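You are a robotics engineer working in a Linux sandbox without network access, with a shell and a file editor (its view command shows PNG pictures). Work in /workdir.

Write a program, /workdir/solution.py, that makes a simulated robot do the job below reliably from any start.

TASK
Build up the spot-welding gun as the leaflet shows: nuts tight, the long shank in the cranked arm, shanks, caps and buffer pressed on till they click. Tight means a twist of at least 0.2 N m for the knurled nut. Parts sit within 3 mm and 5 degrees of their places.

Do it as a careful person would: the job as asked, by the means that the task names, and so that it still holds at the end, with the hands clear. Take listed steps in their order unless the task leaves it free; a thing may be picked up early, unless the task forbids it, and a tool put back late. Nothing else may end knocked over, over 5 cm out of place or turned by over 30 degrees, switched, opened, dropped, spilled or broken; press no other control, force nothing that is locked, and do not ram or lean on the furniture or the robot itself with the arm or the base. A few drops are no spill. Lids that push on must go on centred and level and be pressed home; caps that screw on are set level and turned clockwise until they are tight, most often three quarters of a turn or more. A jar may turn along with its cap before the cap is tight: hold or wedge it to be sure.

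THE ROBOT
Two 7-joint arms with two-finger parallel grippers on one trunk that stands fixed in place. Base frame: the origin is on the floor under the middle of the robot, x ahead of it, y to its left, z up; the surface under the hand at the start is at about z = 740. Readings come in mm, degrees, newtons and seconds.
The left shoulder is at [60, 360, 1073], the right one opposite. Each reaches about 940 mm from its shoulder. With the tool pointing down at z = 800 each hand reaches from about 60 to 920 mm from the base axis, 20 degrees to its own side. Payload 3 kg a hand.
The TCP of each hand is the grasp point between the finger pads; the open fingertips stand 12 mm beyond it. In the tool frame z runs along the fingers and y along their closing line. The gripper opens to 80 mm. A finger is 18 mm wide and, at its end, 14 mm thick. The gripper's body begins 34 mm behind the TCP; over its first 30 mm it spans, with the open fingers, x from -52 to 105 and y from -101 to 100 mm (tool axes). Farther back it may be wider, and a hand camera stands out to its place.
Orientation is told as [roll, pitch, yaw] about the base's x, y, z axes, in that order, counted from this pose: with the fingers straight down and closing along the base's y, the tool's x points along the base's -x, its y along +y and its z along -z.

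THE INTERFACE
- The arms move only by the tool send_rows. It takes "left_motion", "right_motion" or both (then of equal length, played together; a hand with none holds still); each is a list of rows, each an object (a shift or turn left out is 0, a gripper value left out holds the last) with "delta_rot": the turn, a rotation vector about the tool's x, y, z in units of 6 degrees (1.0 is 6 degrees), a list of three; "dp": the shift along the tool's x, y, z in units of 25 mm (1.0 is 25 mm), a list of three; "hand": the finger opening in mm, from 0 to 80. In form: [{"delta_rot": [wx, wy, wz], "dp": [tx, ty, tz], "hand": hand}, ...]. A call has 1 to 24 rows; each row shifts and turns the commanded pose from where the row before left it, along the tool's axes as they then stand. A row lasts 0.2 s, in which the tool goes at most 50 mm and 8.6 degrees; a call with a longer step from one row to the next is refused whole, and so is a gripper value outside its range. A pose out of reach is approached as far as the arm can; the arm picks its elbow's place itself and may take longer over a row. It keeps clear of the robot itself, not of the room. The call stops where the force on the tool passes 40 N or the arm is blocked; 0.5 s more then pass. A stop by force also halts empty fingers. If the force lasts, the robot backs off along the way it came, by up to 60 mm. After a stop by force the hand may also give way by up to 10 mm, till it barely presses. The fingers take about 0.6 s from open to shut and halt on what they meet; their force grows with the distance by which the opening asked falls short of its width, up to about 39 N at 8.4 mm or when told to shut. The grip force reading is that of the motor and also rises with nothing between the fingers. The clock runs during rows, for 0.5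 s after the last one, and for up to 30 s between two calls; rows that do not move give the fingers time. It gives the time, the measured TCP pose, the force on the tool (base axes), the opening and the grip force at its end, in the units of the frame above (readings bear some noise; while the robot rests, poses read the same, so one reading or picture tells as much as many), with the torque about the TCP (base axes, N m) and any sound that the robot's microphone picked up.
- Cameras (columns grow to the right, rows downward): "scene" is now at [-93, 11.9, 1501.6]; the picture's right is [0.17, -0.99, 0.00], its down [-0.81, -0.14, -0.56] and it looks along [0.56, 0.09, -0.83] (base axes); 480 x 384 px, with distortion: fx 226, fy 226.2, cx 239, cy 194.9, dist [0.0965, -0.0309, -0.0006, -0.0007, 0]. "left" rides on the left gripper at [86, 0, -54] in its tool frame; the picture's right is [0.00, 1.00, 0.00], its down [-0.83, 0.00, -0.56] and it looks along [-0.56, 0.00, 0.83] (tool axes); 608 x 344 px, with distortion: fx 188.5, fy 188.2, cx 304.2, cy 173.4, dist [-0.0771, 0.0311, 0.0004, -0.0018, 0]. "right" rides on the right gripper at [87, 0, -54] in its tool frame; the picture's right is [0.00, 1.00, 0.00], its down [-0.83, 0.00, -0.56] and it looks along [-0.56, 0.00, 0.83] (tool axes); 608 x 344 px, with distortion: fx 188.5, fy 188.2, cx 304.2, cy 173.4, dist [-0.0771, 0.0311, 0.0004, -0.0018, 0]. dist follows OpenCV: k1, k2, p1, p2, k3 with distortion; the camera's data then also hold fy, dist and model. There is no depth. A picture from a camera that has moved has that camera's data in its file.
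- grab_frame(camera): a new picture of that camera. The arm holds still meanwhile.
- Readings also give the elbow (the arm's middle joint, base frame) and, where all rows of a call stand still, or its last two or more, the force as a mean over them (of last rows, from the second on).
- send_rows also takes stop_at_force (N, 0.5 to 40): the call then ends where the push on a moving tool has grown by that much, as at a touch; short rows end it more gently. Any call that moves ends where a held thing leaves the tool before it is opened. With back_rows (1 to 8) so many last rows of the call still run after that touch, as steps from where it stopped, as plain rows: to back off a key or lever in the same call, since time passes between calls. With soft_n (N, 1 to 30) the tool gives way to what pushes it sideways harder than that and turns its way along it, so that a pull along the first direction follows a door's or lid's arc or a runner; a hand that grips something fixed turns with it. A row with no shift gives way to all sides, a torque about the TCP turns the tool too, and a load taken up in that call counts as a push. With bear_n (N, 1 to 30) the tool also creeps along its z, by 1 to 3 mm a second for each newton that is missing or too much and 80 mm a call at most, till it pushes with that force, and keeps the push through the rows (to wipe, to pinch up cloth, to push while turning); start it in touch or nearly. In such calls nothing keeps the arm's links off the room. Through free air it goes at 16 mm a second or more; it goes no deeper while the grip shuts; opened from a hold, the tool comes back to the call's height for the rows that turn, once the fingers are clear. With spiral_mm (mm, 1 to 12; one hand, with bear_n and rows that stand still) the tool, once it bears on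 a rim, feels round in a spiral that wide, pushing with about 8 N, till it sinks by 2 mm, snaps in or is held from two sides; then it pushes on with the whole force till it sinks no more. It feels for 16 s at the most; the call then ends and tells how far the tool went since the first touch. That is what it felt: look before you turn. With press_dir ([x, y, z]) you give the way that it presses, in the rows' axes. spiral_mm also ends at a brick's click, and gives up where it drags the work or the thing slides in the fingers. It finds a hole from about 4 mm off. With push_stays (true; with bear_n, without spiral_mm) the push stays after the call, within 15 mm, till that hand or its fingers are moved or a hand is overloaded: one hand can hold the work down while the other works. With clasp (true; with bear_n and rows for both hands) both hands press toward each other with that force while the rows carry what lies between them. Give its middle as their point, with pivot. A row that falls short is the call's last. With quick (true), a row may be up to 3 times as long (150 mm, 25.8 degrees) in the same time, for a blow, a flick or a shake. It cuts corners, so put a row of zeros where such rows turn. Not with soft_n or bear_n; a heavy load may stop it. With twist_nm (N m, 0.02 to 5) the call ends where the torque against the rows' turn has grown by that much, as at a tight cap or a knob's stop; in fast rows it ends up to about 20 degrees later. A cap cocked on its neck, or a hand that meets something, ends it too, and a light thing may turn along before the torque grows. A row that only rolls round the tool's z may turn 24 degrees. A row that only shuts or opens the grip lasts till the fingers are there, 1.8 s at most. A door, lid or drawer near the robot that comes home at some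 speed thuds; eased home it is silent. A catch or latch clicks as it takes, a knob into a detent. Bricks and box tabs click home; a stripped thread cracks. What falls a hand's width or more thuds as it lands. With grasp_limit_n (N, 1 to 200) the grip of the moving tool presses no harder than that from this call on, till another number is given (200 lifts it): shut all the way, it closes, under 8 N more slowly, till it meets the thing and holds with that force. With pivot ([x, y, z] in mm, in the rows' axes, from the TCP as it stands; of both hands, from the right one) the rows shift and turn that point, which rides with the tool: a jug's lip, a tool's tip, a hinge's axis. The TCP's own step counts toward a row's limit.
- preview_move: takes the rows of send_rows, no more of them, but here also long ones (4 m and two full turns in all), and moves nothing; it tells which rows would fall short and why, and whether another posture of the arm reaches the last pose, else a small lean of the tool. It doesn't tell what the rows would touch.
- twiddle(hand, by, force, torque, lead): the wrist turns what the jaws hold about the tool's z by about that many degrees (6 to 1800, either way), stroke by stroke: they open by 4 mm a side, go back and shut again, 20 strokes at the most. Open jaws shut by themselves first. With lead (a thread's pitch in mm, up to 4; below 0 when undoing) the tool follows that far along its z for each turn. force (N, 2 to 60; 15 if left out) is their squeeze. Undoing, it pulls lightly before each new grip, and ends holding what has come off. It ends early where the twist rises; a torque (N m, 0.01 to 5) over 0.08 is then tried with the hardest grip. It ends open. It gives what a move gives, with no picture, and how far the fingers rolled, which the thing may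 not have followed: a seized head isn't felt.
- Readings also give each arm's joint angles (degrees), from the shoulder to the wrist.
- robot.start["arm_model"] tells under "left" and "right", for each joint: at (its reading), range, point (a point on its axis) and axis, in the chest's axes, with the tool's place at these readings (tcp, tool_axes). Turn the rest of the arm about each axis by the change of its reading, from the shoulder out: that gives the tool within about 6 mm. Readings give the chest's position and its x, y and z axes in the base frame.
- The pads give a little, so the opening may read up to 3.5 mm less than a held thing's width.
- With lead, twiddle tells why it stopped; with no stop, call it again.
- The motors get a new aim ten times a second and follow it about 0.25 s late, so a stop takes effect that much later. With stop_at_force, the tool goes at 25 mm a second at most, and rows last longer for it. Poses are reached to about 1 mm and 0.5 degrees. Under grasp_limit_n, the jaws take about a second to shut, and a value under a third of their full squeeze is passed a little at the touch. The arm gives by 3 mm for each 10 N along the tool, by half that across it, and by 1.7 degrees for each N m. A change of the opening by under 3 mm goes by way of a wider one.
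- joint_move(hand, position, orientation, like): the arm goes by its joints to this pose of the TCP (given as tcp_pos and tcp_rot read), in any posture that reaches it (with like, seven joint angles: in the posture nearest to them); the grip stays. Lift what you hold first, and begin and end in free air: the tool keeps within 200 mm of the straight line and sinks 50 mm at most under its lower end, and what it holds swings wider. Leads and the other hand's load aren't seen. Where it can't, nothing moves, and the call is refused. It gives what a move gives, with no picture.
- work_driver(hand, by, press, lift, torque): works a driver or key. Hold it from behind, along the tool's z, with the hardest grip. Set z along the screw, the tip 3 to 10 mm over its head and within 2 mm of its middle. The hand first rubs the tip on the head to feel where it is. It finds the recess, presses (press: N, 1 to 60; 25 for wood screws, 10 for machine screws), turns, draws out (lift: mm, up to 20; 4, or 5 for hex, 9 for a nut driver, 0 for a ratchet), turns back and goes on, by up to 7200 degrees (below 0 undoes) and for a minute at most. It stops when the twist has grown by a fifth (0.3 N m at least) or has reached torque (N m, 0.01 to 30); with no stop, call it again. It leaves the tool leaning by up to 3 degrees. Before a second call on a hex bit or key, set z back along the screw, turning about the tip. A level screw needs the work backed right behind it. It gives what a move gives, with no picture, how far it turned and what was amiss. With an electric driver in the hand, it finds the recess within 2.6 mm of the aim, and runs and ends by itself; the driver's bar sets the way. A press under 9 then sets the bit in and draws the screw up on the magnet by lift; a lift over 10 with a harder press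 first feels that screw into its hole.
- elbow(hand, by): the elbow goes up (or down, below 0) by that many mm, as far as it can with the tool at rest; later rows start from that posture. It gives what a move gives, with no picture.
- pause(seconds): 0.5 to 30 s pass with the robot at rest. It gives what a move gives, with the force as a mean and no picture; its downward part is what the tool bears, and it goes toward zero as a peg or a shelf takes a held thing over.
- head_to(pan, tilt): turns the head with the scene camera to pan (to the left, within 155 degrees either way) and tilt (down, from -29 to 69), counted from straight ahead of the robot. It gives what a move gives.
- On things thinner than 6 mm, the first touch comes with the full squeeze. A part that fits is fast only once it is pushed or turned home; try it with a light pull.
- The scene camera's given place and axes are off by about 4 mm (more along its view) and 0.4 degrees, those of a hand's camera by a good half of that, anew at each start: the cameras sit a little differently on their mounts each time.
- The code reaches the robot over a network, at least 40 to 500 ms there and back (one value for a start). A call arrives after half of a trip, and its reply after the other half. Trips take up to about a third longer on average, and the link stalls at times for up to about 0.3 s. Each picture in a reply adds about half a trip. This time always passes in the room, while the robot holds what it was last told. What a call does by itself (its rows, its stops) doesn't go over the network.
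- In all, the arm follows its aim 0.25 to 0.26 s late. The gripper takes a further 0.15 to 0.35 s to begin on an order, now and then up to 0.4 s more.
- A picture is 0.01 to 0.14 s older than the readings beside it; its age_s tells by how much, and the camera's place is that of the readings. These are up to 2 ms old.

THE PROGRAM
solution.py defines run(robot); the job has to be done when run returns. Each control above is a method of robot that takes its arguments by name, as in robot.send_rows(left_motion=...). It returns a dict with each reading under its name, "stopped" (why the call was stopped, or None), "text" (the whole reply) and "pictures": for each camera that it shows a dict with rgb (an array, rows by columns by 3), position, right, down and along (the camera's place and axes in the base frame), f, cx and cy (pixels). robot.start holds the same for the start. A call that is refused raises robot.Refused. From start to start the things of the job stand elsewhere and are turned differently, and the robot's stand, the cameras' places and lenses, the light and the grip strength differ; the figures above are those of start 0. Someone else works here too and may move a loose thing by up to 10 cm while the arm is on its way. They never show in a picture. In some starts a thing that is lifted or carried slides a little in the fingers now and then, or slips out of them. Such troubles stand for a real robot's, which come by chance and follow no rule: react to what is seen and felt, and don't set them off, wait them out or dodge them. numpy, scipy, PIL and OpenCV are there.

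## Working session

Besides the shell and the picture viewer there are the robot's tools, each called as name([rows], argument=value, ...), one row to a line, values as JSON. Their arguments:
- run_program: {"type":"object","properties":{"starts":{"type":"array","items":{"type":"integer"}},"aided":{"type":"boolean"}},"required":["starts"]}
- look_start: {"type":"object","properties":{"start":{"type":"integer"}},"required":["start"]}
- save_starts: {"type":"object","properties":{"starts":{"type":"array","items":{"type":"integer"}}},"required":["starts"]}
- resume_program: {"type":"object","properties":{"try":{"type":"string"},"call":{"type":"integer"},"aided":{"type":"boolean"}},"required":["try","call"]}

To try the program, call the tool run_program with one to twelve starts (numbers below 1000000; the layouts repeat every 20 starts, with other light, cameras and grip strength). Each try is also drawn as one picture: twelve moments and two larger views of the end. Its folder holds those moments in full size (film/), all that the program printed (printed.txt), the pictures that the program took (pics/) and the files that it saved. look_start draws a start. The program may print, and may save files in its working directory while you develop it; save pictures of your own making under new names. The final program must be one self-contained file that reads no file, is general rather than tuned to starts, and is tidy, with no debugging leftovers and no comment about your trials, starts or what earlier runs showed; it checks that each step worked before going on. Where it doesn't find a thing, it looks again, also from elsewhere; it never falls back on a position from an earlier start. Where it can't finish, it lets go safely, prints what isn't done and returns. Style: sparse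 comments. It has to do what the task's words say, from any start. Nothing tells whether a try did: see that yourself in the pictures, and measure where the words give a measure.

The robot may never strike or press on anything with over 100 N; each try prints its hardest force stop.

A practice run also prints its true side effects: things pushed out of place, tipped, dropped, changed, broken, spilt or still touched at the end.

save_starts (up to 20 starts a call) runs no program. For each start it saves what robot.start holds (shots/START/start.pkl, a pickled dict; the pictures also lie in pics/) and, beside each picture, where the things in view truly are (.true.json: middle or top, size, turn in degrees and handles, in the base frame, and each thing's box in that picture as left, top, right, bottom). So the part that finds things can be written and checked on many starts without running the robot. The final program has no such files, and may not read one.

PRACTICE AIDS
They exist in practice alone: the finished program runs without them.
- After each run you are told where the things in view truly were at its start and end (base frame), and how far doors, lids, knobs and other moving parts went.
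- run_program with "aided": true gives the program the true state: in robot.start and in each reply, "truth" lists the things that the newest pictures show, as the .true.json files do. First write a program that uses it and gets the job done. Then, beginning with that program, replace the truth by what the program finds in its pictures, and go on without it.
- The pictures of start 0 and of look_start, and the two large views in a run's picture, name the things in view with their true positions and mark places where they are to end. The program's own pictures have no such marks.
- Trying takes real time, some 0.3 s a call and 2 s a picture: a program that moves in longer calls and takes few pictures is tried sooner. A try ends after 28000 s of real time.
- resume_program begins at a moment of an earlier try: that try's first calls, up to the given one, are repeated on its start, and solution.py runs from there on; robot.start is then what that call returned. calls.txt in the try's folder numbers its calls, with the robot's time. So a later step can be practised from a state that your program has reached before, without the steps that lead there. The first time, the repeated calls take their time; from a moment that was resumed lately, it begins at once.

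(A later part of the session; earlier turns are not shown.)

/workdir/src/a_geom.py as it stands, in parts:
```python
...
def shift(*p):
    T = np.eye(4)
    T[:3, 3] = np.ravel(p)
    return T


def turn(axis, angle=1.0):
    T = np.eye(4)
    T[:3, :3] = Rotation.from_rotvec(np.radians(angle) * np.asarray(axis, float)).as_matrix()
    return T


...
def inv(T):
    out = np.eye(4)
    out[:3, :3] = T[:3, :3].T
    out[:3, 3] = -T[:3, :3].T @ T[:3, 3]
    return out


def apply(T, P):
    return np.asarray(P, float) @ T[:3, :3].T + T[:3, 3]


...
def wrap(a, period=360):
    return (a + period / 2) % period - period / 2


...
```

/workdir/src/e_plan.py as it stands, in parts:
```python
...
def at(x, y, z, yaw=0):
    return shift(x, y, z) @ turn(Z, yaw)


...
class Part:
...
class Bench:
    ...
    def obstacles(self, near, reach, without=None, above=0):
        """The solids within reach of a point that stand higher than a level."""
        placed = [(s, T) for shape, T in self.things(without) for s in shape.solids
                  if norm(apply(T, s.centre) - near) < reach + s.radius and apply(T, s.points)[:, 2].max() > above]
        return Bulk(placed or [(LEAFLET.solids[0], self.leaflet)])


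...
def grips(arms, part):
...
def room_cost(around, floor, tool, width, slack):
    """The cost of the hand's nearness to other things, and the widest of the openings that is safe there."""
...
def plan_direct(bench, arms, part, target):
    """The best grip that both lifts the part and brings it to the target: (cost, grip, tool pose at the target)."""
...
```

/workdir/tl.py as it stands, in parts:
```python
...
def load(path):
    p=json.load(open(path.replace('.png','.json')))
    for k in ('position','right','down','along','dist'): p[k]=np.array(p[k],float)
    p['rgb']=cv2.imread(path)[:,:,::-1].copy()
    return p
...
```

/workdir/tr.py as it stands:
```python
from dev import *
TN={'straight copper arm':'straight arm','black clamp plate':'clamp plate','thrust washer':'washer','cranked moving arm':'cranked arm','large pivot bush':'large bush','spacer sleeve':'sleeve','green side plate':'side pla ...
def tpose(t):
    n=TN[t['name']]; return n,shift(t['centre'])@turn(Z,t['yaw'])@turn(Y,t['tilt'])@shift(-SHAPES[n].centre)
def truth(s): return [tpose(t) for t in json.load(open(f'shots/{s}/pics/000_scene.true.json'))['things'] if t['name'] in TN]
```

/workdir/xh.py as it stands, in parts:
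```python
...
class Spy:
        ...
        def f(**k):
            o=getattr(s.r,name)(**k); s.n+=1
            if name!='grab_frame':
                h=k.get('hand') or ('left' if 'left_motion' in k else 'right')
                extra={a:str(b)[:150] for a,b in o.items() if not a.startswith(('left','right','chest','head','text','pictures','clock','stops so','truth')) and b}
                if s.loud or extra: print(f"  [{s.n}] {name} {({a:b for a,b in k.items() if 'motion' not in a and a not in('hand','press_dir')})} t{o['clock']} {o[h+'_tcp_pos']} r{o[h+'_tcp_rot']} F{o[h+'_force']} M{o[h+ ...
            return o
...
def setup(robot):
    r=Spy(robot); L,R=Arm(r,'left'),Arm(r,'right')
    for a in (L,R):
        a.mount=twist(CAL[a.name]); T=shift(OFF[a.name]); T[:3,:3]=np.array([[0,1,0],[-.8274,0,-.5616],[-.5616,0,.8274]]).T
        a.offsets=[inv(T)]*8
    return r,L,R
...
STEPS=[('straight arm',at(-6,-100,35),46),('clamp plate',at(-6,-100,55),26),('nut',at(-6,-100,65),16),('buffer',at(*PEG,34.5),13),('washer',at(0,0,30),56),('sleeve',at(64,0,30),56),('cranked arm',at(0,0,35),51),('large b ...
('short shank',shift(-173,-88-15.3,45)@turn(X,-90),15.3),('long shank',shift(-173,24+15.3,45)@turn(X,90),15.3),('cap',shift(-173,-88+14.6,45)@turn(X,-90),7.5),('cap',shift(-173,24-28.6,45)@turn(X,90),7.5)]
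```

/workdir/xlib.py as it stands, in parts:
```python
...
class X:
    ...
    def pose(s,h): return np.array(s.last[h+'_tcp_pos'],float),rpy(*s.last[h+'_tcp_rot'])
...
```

View /workdir/v/a.png

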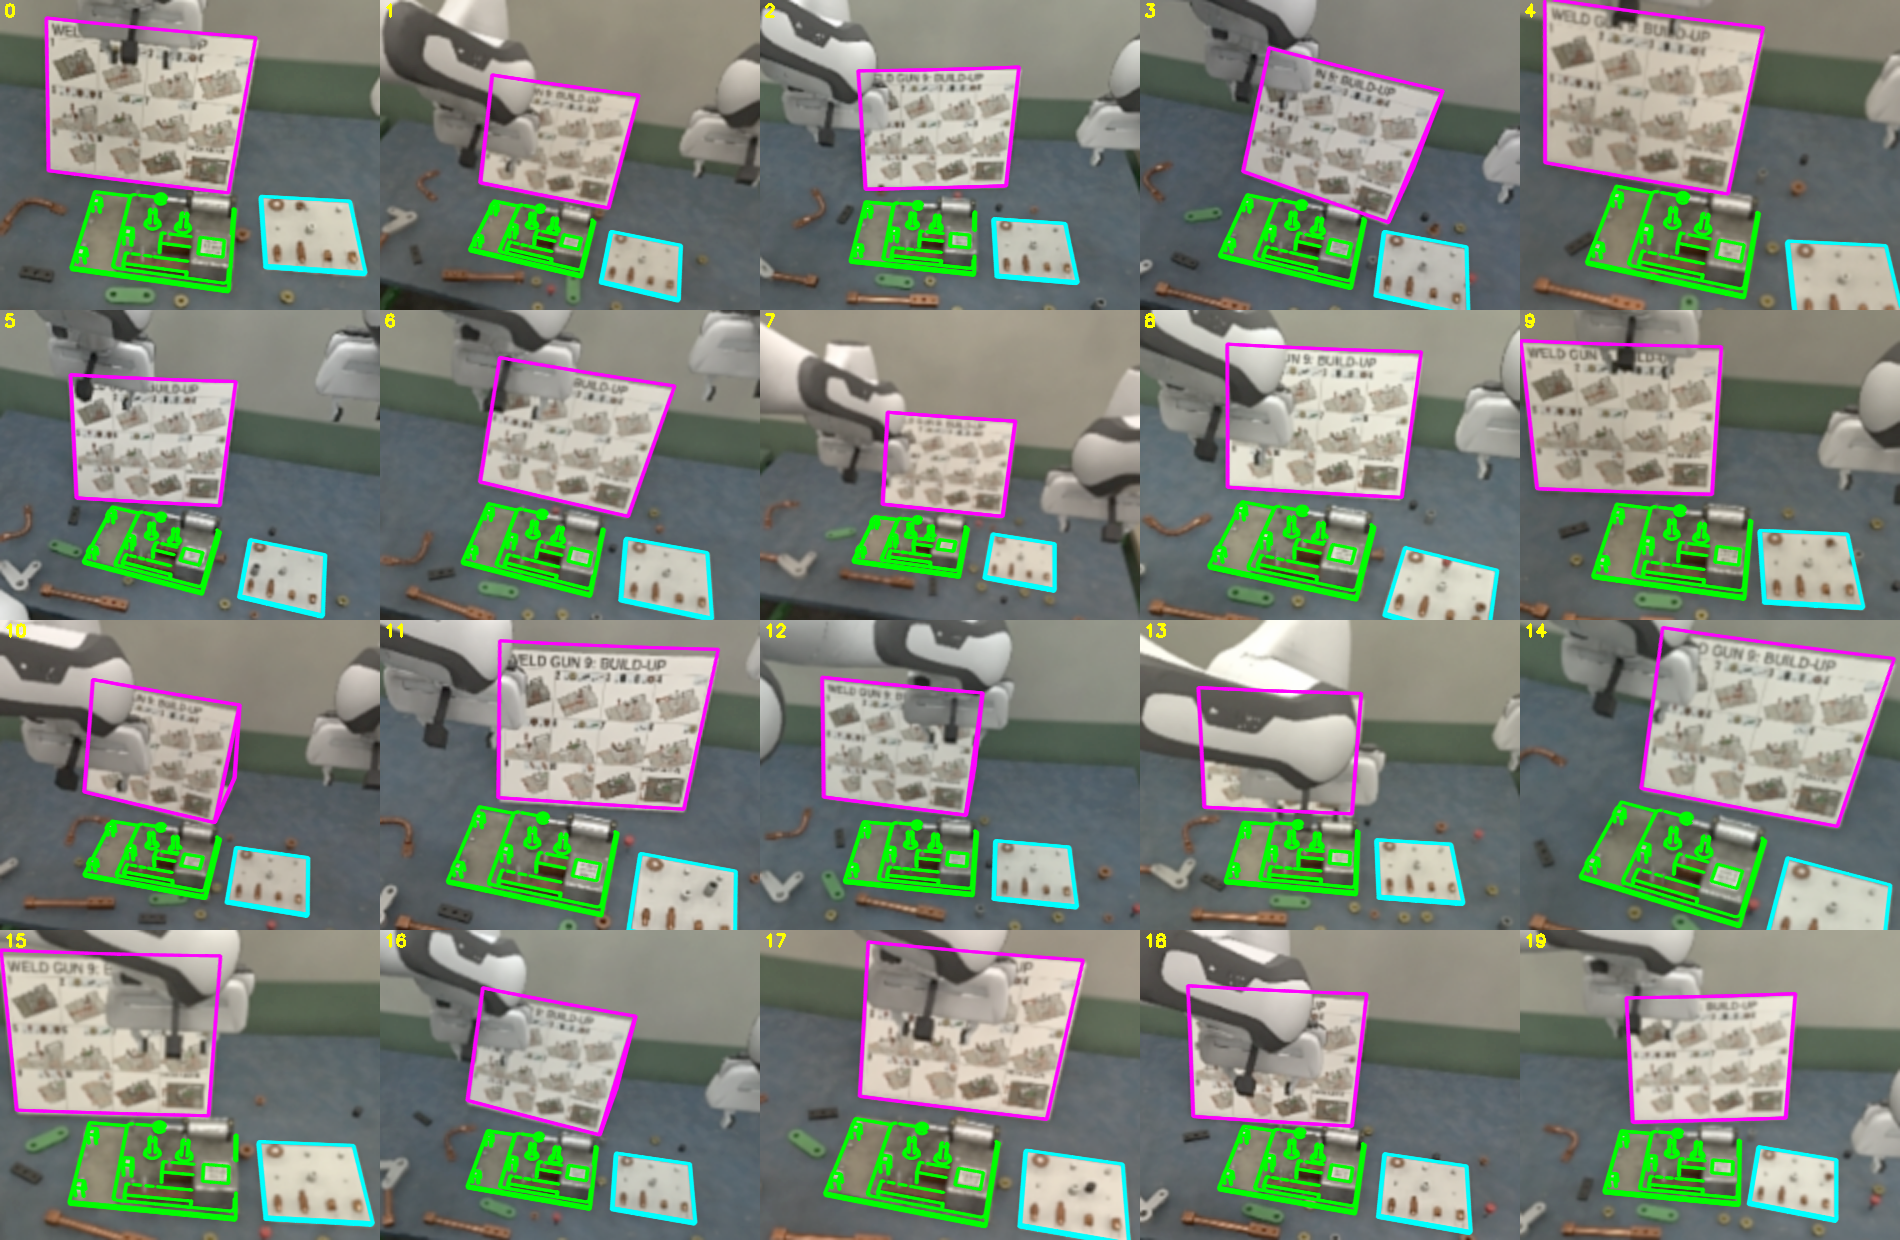

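```bash
cd /workdir; cat > lay.py <<'E'
from tr import *
exec(open('xh.py').read())
FIX=pickle.load(open('fix.pkl','rb'))
def layout(s):
    class Fake: start=pickle.load(open(f'shots/{s}/start.pkl','rb')); Refused=Exception
    r,L,R=setup(Fake); g,tr,lf=FIX[s]
    G=at(496+50*round((g[0,3]-496)/50),90+50*round((g[1,3]-93)/50),740,-90); d=shift(G[:3,3]-g[:3,3])
    b=Bench(G,d@tr,d@lf); b.parts=[Part(n,T) for n,T in truth(s)]
    for p in b.parts:
        if abs(p.pose[2,2])<0.99: p.pose=shift(0,0,740-p.floor)@p.pose
        if p.name=='washer': b.tray=shift(p.pose[:3,3]*(1,1,0)-apply(b.tray,(-67,66,0))*(1,1,0))@b.tray
    for n,x,y,k in (('short shank',-72.5,-82.4,-1),('long shank',-25,-31,1),('cap',24,-70.3,-1),('cap',71.5,-50,1)):
        b.parts.append(Part(n,b.tray@shift(x,y,16.3)@turn(X,90*k)))
    return b,L,R
E
cat > t.py <<'E'
from lay import *
for s in range(int(sys.argv[1]),20,2):
    b,L,R=layout(s); o=[]; t=time.time()
    for n,T,lift in STEPS:
        target=b.gun@T; ps=[p for p in b.parts if p.name==n and not p.fitted]
        if not ps: o.append(n+' ??'); continue
        p=ps[0]; c,g,tool=plan_direct(b,(L,R),p,target)
        if c>4.5:
            here=b.obstacles(p.centre,260,p,p.floor+1)
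            pk_=min([gr.cost+room_cost(here,p.floor,gr.tool,gr.width,(14,9,5))[0] for gr in grips((L,R),p)],default=99)
            o.append('%s %.1f(pick %.1f)'%(n,c,pk_))
        p.pose=target; p.fitted=True
    print(s,b.gun[:2,3],'%.0fs'%(time.time()-t),'; '.join(o),flush=True)
E
export OMP_NUM_THREADS=1 OPENBLAS_NUM_THREADS=1; python3 t.py 0 > o0 & python3 t.py 1 > o1; wait; sort -n o0 o1
```

```text
0 [496.  90.] 18s side plate inf(pick inf)
1 [646. 190.] 11s short shank inf(pick inf)
2 [546.  40.] 15s large bush inf(pick inf); side plate inf(pick inf); short shank inf(pick inf)
3 [546. 140.] 13s large bush inf(pick 0.7); short shank inf(pick inf)
4 [496.  90.] 16s clamp plate inf(pick inf)
5 [546. 190.] 13s large bush inf(pick inf); small bush ??
6 [546.  90.] 17s side plate inf(pick inf); short shank inf(pick inf)
7 [746. 240.] 13s washer inf(pick 2.4); sleeve inf(pick 99.0); small bush inf(pick inf); pin 10.4(pick 6.9); shunt inf(pick 4.1); nut inf(pick 99.0); short shank inf(pick inf)
8 [646. 190.] 14s buffer inf(pick 2.9); large bush inf(pick inf); side plate inf(pick inf); short shank inf(pick 5.7)
9 [546.  90.] 18s side plate inf(pick inf); short shank inf(pick inf)
10 [646. 240.] 22s nut 5.7(pick 4.1); large bush inf(pick 0.2); side plate inf(pick inf); shunt 4.5(pick 2.4); short shank inf(pick inf)
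11 [496. 140.] 16s clamp plate inf(pick inf); short shank inf(pick 3.8)
12 [596. 140.] 18s side plate 5.7(pick 5.1); short shank inf(pick inf)
13 [646.  90.] 18s clamp plate 8.2(pick 6.6); buffer 4.6(pick 0.6); side plate inf(pick inf); short shank inf(pick inf); cap 6.7(pick 0.5)
14 [496. 190.] 18s side plate 8.6(pick 8.0); short shank inf(pick inf)
15 [546.  40.] 12s short shank inf(pick inf)
16 [596.  90.] 18s side plate inf(pick inf); shunt 5.2(pick 2.3); short shank inf(pick inf); cap 4.5(pick 0.5)
17 [546. 140.] 17s short shank inf(pick inf)
18 [596. 140.] 24s buffer inf(pick inf); side plate inf(pick inf); nut 7.6(pick 5.9); short shank inf(pick inf)
19 [646.  90.] 16s side plate inf(pick inf); short shank inf(pick inf)
```

```bash
cd /workdir; cat > t.py <<'E'
from lay import *
for s in range(20):
    b,L,R=layout(s); raw=json.load(open(f'shots/{s}/pics/000_scene.true.json'))['things']
    o=[]
    for p,t in zip(b.parts,[t for t in raw if t['name'] in TN]):
        c=apply(inv(b.gun),p.centre)
        here=b.obstacles(p.centre,260,p,p.floor+1)
        best=np.inf
        for gr in sorted(grips((L,R),p),key=lambda g:g.cost):
            if gr.cost>=best or best<3: break
            best=min(best,gr.cost+room_cost(here,p.floor,gr.tool,gr.width,(14,9,5))[0])
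        if best>5 or t['tilt']>2: o.append('%s (%.0f %.0f %.0f) yaw %.0f tilt %.0f pick %.1f'%(p.name,*c,wrap(t['yaw']+90),t['tilt'],best))
    print(s,'; '.join(o),'| tray',(inv(b.gun)@b.tray)[:2,3].round())
E
python3 t.py
```

```text
0  | tray [325.  42.]
1  | tray [317. -35.]
2 large bush (-105 139 12) yaw -59 tilt 180 pick 1.9 | tray [317. -35.]
3 large bush (336 100 12) yaw -54 tilt 180 pick 0.7 | tray [319. -33.]
4  | tray [347. -60.]
5 large bush (187 -20 12) yaw -90 tilt 73 pick inf | tray [344. -24.]
6  | tray [329. -25.]
7 sleeve (94 116 10) yaw 8 tilt 90 pick inf; small bush (248 102 7) yaw -42 tilt 0 pick inf; pin (201 89 19) yaw -139 tilt 0 pick 8.4; nut (329 151 7) yaw -163 tilt 0 pick inf | tray [337. -27.]
8 large bush (188 1 12) yaw -130 tilt 73 pick inf | tray [327. -65.]
9 side plate (-5 -159 5) yaw 2 tilt 0 pick 8.8; small bush (340 38 16) yaw 178 tilt 6 pick 1.8 | tray [295. -27.]
10 side plate (77 -153 5) yaw -163 tilt 0 pick inf | tray [317. -35.]
11  | tray [320. -55.]
12  | tray [317. -35.]
13 side plate (11 -165 5) yaw 0 tilt 0 pick inf | tray [317. -35.]
14 side plate (94 -167 5) yaw 148 tilt 0 pick 8.0 | tray [317. -35.]
15  | tray [317. -35.]
16  | tray [318. -28.]
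17  | tray [321. -21.]
18 side plate (-31 -175 5) yaw -6 tilt 0 pick 5.2; nut (67 -132 8) yaw 102 tilt 7 pick 5.9; buffer (341 73 9) yaw -2 tilt 87 pick inf | tray [317. -35.]
19 side plate (-12 -172 5) yaw -7 tilt 0 pick inf | tray [302. -42.]
```

```bash
cd /workdir && ls && wc -l src/*.py *.py
```

```text
ba.py
cal0.pkl
dev.py
fix.pkl
g1.py
g2.py
g3.py
g4.py
g5.py
lay.py
m.py
o0
o1
pics
pr.py
runs
shots
solution.py
src
start0
t.py
tl.py
top.py
tr.py
up.py
v
x1.py
x2.py
x3.py
x4.py
x5.py
x6.py
xh.py
xlib.py
   217 src/a_geom.py
   111 src/b_model.py
   150 src/c_view.py
   141 src/d_arm.py
   162 src/e_plan.py
    26 src/f_move.py
    90 src/g_find.py
    43 ba.py
    25 dev.py
     9 g1.py
    31 g2.py
    17 g3.py
    38 g4.py
    20 g5.py
    14 lay.py
    10 m.py
     7 pr.py
   938 solution.py
    13 t.py
    57 tl.py
     8 top.py
     5 tr.py
     8 up.py
    23 x1.py
    41 x2.py
    14 x3.py
    26 x4.py
    62 x5.py
    98 x6.py
    35 xh.py
    42 xlib.py
  2481 total
```

```bash
cd /workdir && cat src/a_geom.py src/b_model.py
```

```text
"""Builds up the spot-welding gun in the order of its leaflet. Lengths in mm, angles in degrees."""
import functools
import itertools

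import cv2
import numpy as np
from scipy.spatial import ConvexHull
from scipy.spatial.transform import Rotation

X, Y, Z = np.eye(3)


# ---------------------------------------------------------------- poses

def shift(*p):
    T = np.eye(4)
    T[:3, 3] = np.ravel(p)
    return T


def turn(axis, angle=1.0):
    T = np.eye(4)
    T[:3, :3] = Rotation.from_rotvec(np.radians(angle) * np.asarray(axis, float)).as_matrix()
    return T


def twist(v):
    return shift(v[:3]) @ turn(v[3:6])


def inv(T):
    out = np.eye(4)
    out[:3, :3] = T[:3, :3].T
    out[:3, 3] = -T[:3, :3].T @ T[:3, 3]
    return out


def apply(T, P):
    return np.asarray(P, float) @ T[:3, :3].T + T[:3, 3]


def rotvec(T):
    return np.degrees(Rotation.from_matrix(T[:3, :3]).as_rotvec())


def norm(v):
    return np.linalg.norm(v, axis=-1)


def unit(v):
    return v / np.maximum(norm(v), 1e-9)[..., None]


def angle_between(a, b):
    return np.degrees(np.arccos(np.clip(unit(a) @ unit(b), -1, 1)))


def heading(v):
    return np.degrees(np.arctan2(v[1], v[0]))


def wrap(a, period=360):
    return (a + period / 2) % period - period / 2


def turned_about(T, point, axis, angle=1.0):
    return shift(point) @ turn(axis, angle) @ shift(-np.asarray(point, float)) @ T


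def between(A, B, t):
    T = A @ turn(rotvec(inv(A) @ B), t)
    T[:3, 3] = (1 - t) * A[:3, 3] + t * B[:3, 3]
    return T


# ---------------------------------------------------------------- shapes made of convex solids

def circle(x, y, r, n=24):
    a = (np.arange(n) + 0.5) * 2 * np.pi / n
    return np.c_[x + r * np.cos(a), y + r * np.sin(a)]


def prism(outline, z0, z1):
    return np.vstack([np.c_[outline, np.full(len(outline), z)] for z in (z0, z1)])


def box(x0, x1, y0, y1, z0, z1, r=0):
    corners = itertools.product((x0 + r, x1 - r), (y0 + r, y1 - r))
    return prism(np.vstack([circle(x, y, r, 16) if r else [(x, y)] for x, y in corners]), z0, z1)


def post(x, y, r, z0, z1):
    return prism(circle(x, y, r), z0, z1)


def lathe(*profile):
    return np.vstack([np.c_[circle(0, 0, r), np.full(24, z)] for r, z in profile])


def rod(a, b, r):
    a, b = np.array(a, float), np.array(b, float)
    w = unit(b - a)
    u = unit(np.cross(w, Z))
    ring = circle(0, 0, r) @ np.array([u, np.cross(w, u)])
    return np.vstack([a + ring, b + ring])


def hole(centre, r, facing=Z):
    """The rim of a bore, as points, tangents and the normal of the face around it."""
    u = unit(np.cross(facing, (0.3, 0.5, 0.7)))
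    ring = circle(0, 0, 1, max(16, int(4 * r))) @ np.array([u, np.cross(facing, u)])
    return centre + r * ring, np.cross(facing, ring), np.tile(facing, (len(ring), 1))


def bore(x, y, r, z0, z1):
    return [hole((x, y, z1), r), hole((x, y, z0), r, -Z)]


def outline_mark(corners, spacing=2.5):
    corners = np.array(corners, float)
    P, T = [], []
    for a, b in zip(corners, np.roll(corners, -1, 0)):
        n = int(norm(b - a) / spacing)
        P.append(a + np.outer((np.arange(n) + 0.5) / n, b - a))
        T.append(np.tile(unit(b - a), (n, 1)))
    return np.vstack(P), np.vstack(T), np.tile(Z, (sum(map(len, P)), 1))


class Solid:
    """A convex hull with its face planes and points sampled along its edges."""

    def __init__(self, points, paint=None, spacing=2.0, edges=True):
        hull = ConvexHull(points)
        self.paint = paint
        self.points = hull.points[hull.vertices]
        self.centre = (self.points.min(0) + self.points.max(0)) / 2
        self.radius = norm(self.points - self.centre).max()
        self.planes = np.unique(hull.equations.round(5), axis=0)
        normals, rows = hull.equations[:, :3], []
        for i, k in itertools.product(range(len(normals)), range(3)):
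            j = hull.neighbors[i, k]
            if j > i and normals[i] @ normals[j] < 0.9999:
                a, b = hull.points[np.delete(hull.simplices[i], k)]
                n = max(1, round(norm(b - a) / spacing))
                rest = np.tile(np.r_[unit(b - a), normals[i], normals[j]], (n, 1))
                rows.append(np.c_[a + np.outer((np.arange(n) + 0.5) / n, b - a), rest])
        self.edges = np.vstack(rows)[:None if edges else 0]

    def distance(self, P):
        """Signed distance; outside near a corner it is on the short side."""
        return (P @ self.planes[:, :3].T + self.planes[:, 3]).max(-1)

    def blocks(self, eye, P):
        """Which of the sight lines from eye to the points P pass through the solid."""
        D = P - eye
        t = np.clip(D @ (self.centre - eye) / (D * D).sum(1), 0, 1)
        near = np.flatnonzero(norm(eye + t[:, None] * D - self.centre) < self.radius)
        slope = D[near] @ self.planes[:, :3].T
        slope[np.abs(slope) < 1e-9] = 1e-9
        cut = -(self.planes[:, :3] @ eye + self.planes[:, 3] + 0.15) / slope
        enter = np.where(slope < 0, cut, 0).max(1, initial=0)
        leave = np.where(slope > 0, cut, 1).min(1, initial=1)
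        out = np.zeros(len(P), bool)
        out[near] = enter < leave
        return out


class Shape:
    def __init__(self, solids, marks=()):
        self.solids = solids
        rows = []
        for s in solids:
            keep = np.ones(len(s.edges), bool)
            for other in solids:
                if other is not s:
                    keep &= other.distance(s.edges[:, :3]) > 0.05
            rows.append(s.edges[keep])
        rows += [np.c_[P, T, N, N] for P, T, N in marks]
        self.P, self.T, self.N1, self.N2 = np.split(np.vstack(rows), 4, axis=1)
        facets = (self.N1 * self.N2).sum(1)
        self.crease = (facets < 0.6) | (facets > 0.99995)
        self.points = np.vstack([s.points for s in solids])
        self.centre = (self.points.min(0) + self.points.max(0)) / 2
        self.radius = norm(self.points - self.centre).max()

    def distance(self, P):
        return np.min([s.distance(P) for s in self.solids], 0)

    def blocks(self, eye, P):
        return np.any([s.blocks(eye, P) for s in self.solids], 0)

    def visible_edges(self, eye):
        sight = eye - self.P
        front1, front2 = (self.N1 * sight).sum(1) > 0, (self.N2 * sight).sum(1) > 0
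        index = np.flatnonzero((front1 != front2) | (self.crease & front1))
        return index[~self.blocks(eye, self.P[index])]


class Bulk:
    """Placed convex solids, stacked for quick clearance tests."""

    def __init__(self, placed):
        self.points = np.vstack([np.c_[apply(T, s.points), np.ones(len(s.points))] for s, T in placed]).astype('f4')
        self.planes = np.vstack([s.planes @ inv(T) for s, T in placed]).astype('f4')
        self.first_point = np.cumsum([0] + [len(s.points) for s, _ in placed[:-1]])
        self.first_plane = np.cumsum([0] + [len(s.planes) for s, _ in placed[:-1]])

    def gaps(self, other, T):
        heights = other.points @ (self.planes @ T.astype('f4')).T
        return np.maximum.reduceat(np.minimum.reduceat(heights, other.first_point, 0), self.first_plane, 1)

    def clearance(self, other, T):
        """A lower bound on the distance to the other bulk at the pose T."""
        return float(np.maximum(self.gaps(other, T), other.gaps(self, inv(T)).T).min())

    def lowest(self, T):
        return float((self.points @ T[2]).min())


# ---------------------------------------------------------------- the things on the bench
# Gun frame: origin on the bench under the pivot post, x toward the transformer, y toward the cylinder.
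# Each part goes to its place along its own -z.

STUDS = {'clamp': (-6, -100, 81), 'pivot': (0, 0, 86), 'post': (64, 0, 86), 'terminal': (38, -54, 75)}
CRANK_STUD = (-59.5, 32)
LINK = (8, 62)
PEG = (-44, 66.5)

GUN = Shape([
    Solid(box(-145.5, 169.5, -122, 87, 0, 9), 'steel'),
    Solid(box(-62, 165.5, -117, 83.2, 8, 20.5, 10), 'steel'),
    Solid(box(84, 161, -114, -36, 19, 72, 4), 'steel', edges=False),
    Solid(box(-40, 84.5, -113, -87.3, 19, 35), 'copper'),
    Solid(box(25, 84.5, -66.8, -41.3, 19, 55), 'copper'),
    Solid(box(-50, -34.2, -57.8, -40.2, 19, 55.3), 'white'),
    Solid(box(-135.9, -120.1, -109, -91.2, 8, 37.3), 'white'),
    Solid(box(-135.9, -120.1, 27, 44.8, 8, 37.3), 'white'),
    Solid(post(*LINK, 10.7, 35, 44.3), 'steel'),
    Solid(rod((17, 62, 39), (60, 62, 39), 4), edges=False),
    Solid(box(59, 161, 44, 80, 19, 61), edges=False),
    *[Solid(post(x, 0, 14.7, 19, 29.8), 'steel') for x in (0, 64)],
    *[Solid(post(x, 0, 6, 29, 71)) for x in (0, 64)],
    *[Solid(post(x, y, 3.8, 31, z), edges=False) for x, y, z in STUDS.values()],
    *[Solid(post(x, -100, 3, 31, 66), edges=False) for x in (-28, 16)],
    Solid(post(*PEG, 3, 19, 47.5), edges=False),
    *[Solid(post(-133.5, y, 7, 8, 14), edges=False) for y in (-61, -1)],
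], [outline_mark([(100.8, -93.9, 72.8), (147, -93.9, 72.8), (147, -53.8, 72.8), (100.8, -53.8, 72.8)]),
    hole((*LINK, 44.3), 4.7)])

CRADLES = (-72, -24, 24, 72)
TRAY = Shape([
    Solid(box(-95, 95, -94, 94, 0, 8), 'white'),
    *[Solid(box(x + dx - 1.2, x + dx + 1.2, -84, -37, 7, 11), edges=False) for x in CRADLES for dx in (-7, 7)],
    *[Solid(post(x, y, r, 7, z), edges=False) for x, y, r, z in
      ((-67, 66, 5.5, 20), (0, 66, 5.5, 24), (67, 66, 5, 24), (-67, 4, 3.5, 20), (67, 4, 3, 14), (0, 4, 7, 28))],
])

LEAFLET = Shape([Solid([(x, y, z) for x in (-212, 212) for y, z in ((0, 0), (162, 263), (230, 0))], 'white')])


def bush_shape(flange, body, bore_r, height):
    return Shape([Solid(post(0, 0, flange, height - 4, height), 'brown'), Solid(post(0, 0, body, 0, height - 3), 'brown')],
                 bore(0, 0, bore_r, 0, height))


def shank_shape(body):
    return Shape([Solid(lathe((4.3, 0), (5.5, 2), (5.6, 16)), 'copper'), Solid(post(0, 0, 8, 15.3, 15.3 + body), 'copper'),
                  Solid(lathe((5.5, 15 + body), (5.4, 21 + body), (4.3, 22.7 + body)), 'copper')])


def three_holes(height):
    return [rim for x, r in ((-22, 3.8), (0, 5), (22, 3.8)) for rim in bore(x, 0, r, 0, height)]


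def shunt_shape():
    path = [(-33, 0), (-55, 0), (-70, 1.5), (-82.5, 6), (-91.5, 14.5), (-96.5, 27), (-97.7, 40), (-97.7, 53)]
    solids = [box(-23, 11.7, -10.8, 10.8, 0, 4.2, 3), box(-108.5, -86.9, 62.9, 97.6, 0, 4.2, 3),
              rod((-19, 0, 7), (-33.5, 0, 7), 7.3), rod((-97.7, 67, 7), (-97.7, 52.5, 7), 7.3)]
    for a, b in zip(np.array(path), path[1:]):
        solids.append(rod((*(a - unit(b - a)), 7), (*(b + unit(b - a)), 7), 6.7))
    return Shape([Solid(s, 'copper') for s in solids], bore(0, 0, 4.8, 0, 4.2) + bore(-97.7, 85.9, 4.8, 0, 4.2))


SHAPES = {
    'straight arm': Shape([Solid(box(-32.7, 32.7, -12, 12, 0, 20, 2.5), 'copper'),
                           Solid(rod((-157, 0, 10), (-32, 0, 10), 8), 'copper'),
                           Solid(box(-178.3, -156, -12, 12, 0, 20), 'copper')],
                          three_holes(20) + [hole((-167, 12, 10), 6, Y)]),
    'clamp plate': Shape([Solid(box(-33, 33, -12, 12, 0, 10, 2.5), 'black')], three_holes(10)),
    'nut': Shape([Solid(post(0, 0, 12.6, 5, 14.6), 'brass'), Solid(post(0, 0, 8, 0, 6), 'brass')], bore(0, 0, 4.9, 0, 14.6)),
    'buffer': Shape([Solid(lathe((9, 0), (9, 17), (7, 19)), 'black')], [hole((0, 0, 0), 3.6, -Z), hole((0, 0, 19), 7)]),
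    'washer': Shape([Solid(post(0, 0, 17, 0, 4.8), 'brown')], bore(0, 0, 6.8, 0, 4.8)),
    'sleeve': Shape([Solid(post(0, 0, 9.8, 0, 30), 'grey')], bore(0, 0, 6.6, 0, 30)),
    'cranked arm': Shape([Solid(prism(np.vstack([circle(0, 0, 18.7), circle(-64.8, 36, 14)]), 0, 20), 'silver'),
                          Solid(prism(np.vstack([circle(0, 0, 12.4), circle(*LINK, 12.4)]), 10, 20), 'silver'),
                          Solid(rod((-163, 36, 10), (-66, 36, 10), 8), 'copper'),
                          Solid(box(-184.6, -162, 24, 48, 0, 20), 'copper'),
                          Solid(post(*CRANK_STUD, 3.8, 19, 40))],
                         bore(0, 0, 9.6, 0, 20) + bore(*LINK, 6.5, 10, 20) + [hole((-173, 24, 10), 6, -Y)]),
    'large bush': bush_shape(15, 8.7, 6.4, 24),
    'small bush': bush_shape(10, 5.7, 4.5, 14),
    'pin': Shape([Solid(post(0, 0, 9, 27.5, 38), 'red'), Solid(post(0, 0, 3.9, 0, 28))]),
    'side plate': Shape([Solid(prism(np.vstack([circle(-32, 0, 16), circle(32, 0, 16)]), 0, 9.8), 'green')],
                        bore(-32, 0, 6.5, 0, 9.8) + bore(32, 0, 6.5, 0, 9.8)),
    'shunt': shunt_shape(),
    'short shank': shank_shape(14.6),
    'long shank': shank_shape(28.6),
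    'cap': Shape([Solid(lathe((8, 0), (8, 13), (7.4, 16.5), (5.8, 19.7), (3, 22.3)), 'copper')], [hole((0, 0, 0), 5.8, -Z)]),
}


def finger_solids(gap):
    solids = []
    for side in (-1, 1):
        def section(half, inner, outer, z):
            return [(x, side * (gap / 2 + y), z) for x in (-half, half) for y in (inner, outer)]
        solids.append(section(9, 0, 14, 12) + section(9, 0, 15, -5))
        solids.append(section(9, 6, 15, -4) + section(10.5, 12, 27, -30) + section(10.5, 12, 27, -35))
        solids.append(section(10.5, 0, 27, -26) + section(10.5, 0, 27, -35))
    return [Solid(np.array(s, float), edges=False) for s in solids]


HAND_BODY = [Solid(s, edges=False) for s in (
    np.vstack([box(-19, 19, -90, 90, -35, -34), box(-24, 24, -103, 103, -55, -50), box(-32, 32, -103, 103, -130, -100)]),
    box(-54, -20, -22, 22, -92, -37),
    np.array([(x, y, z) for y in (-24, 24) for x, z in ((20, -80), (20, -110), (74, -50), (92, -42), (113, -74), (95, -100))]),
    post(0, 0, 62, -300, -125),
)]
```

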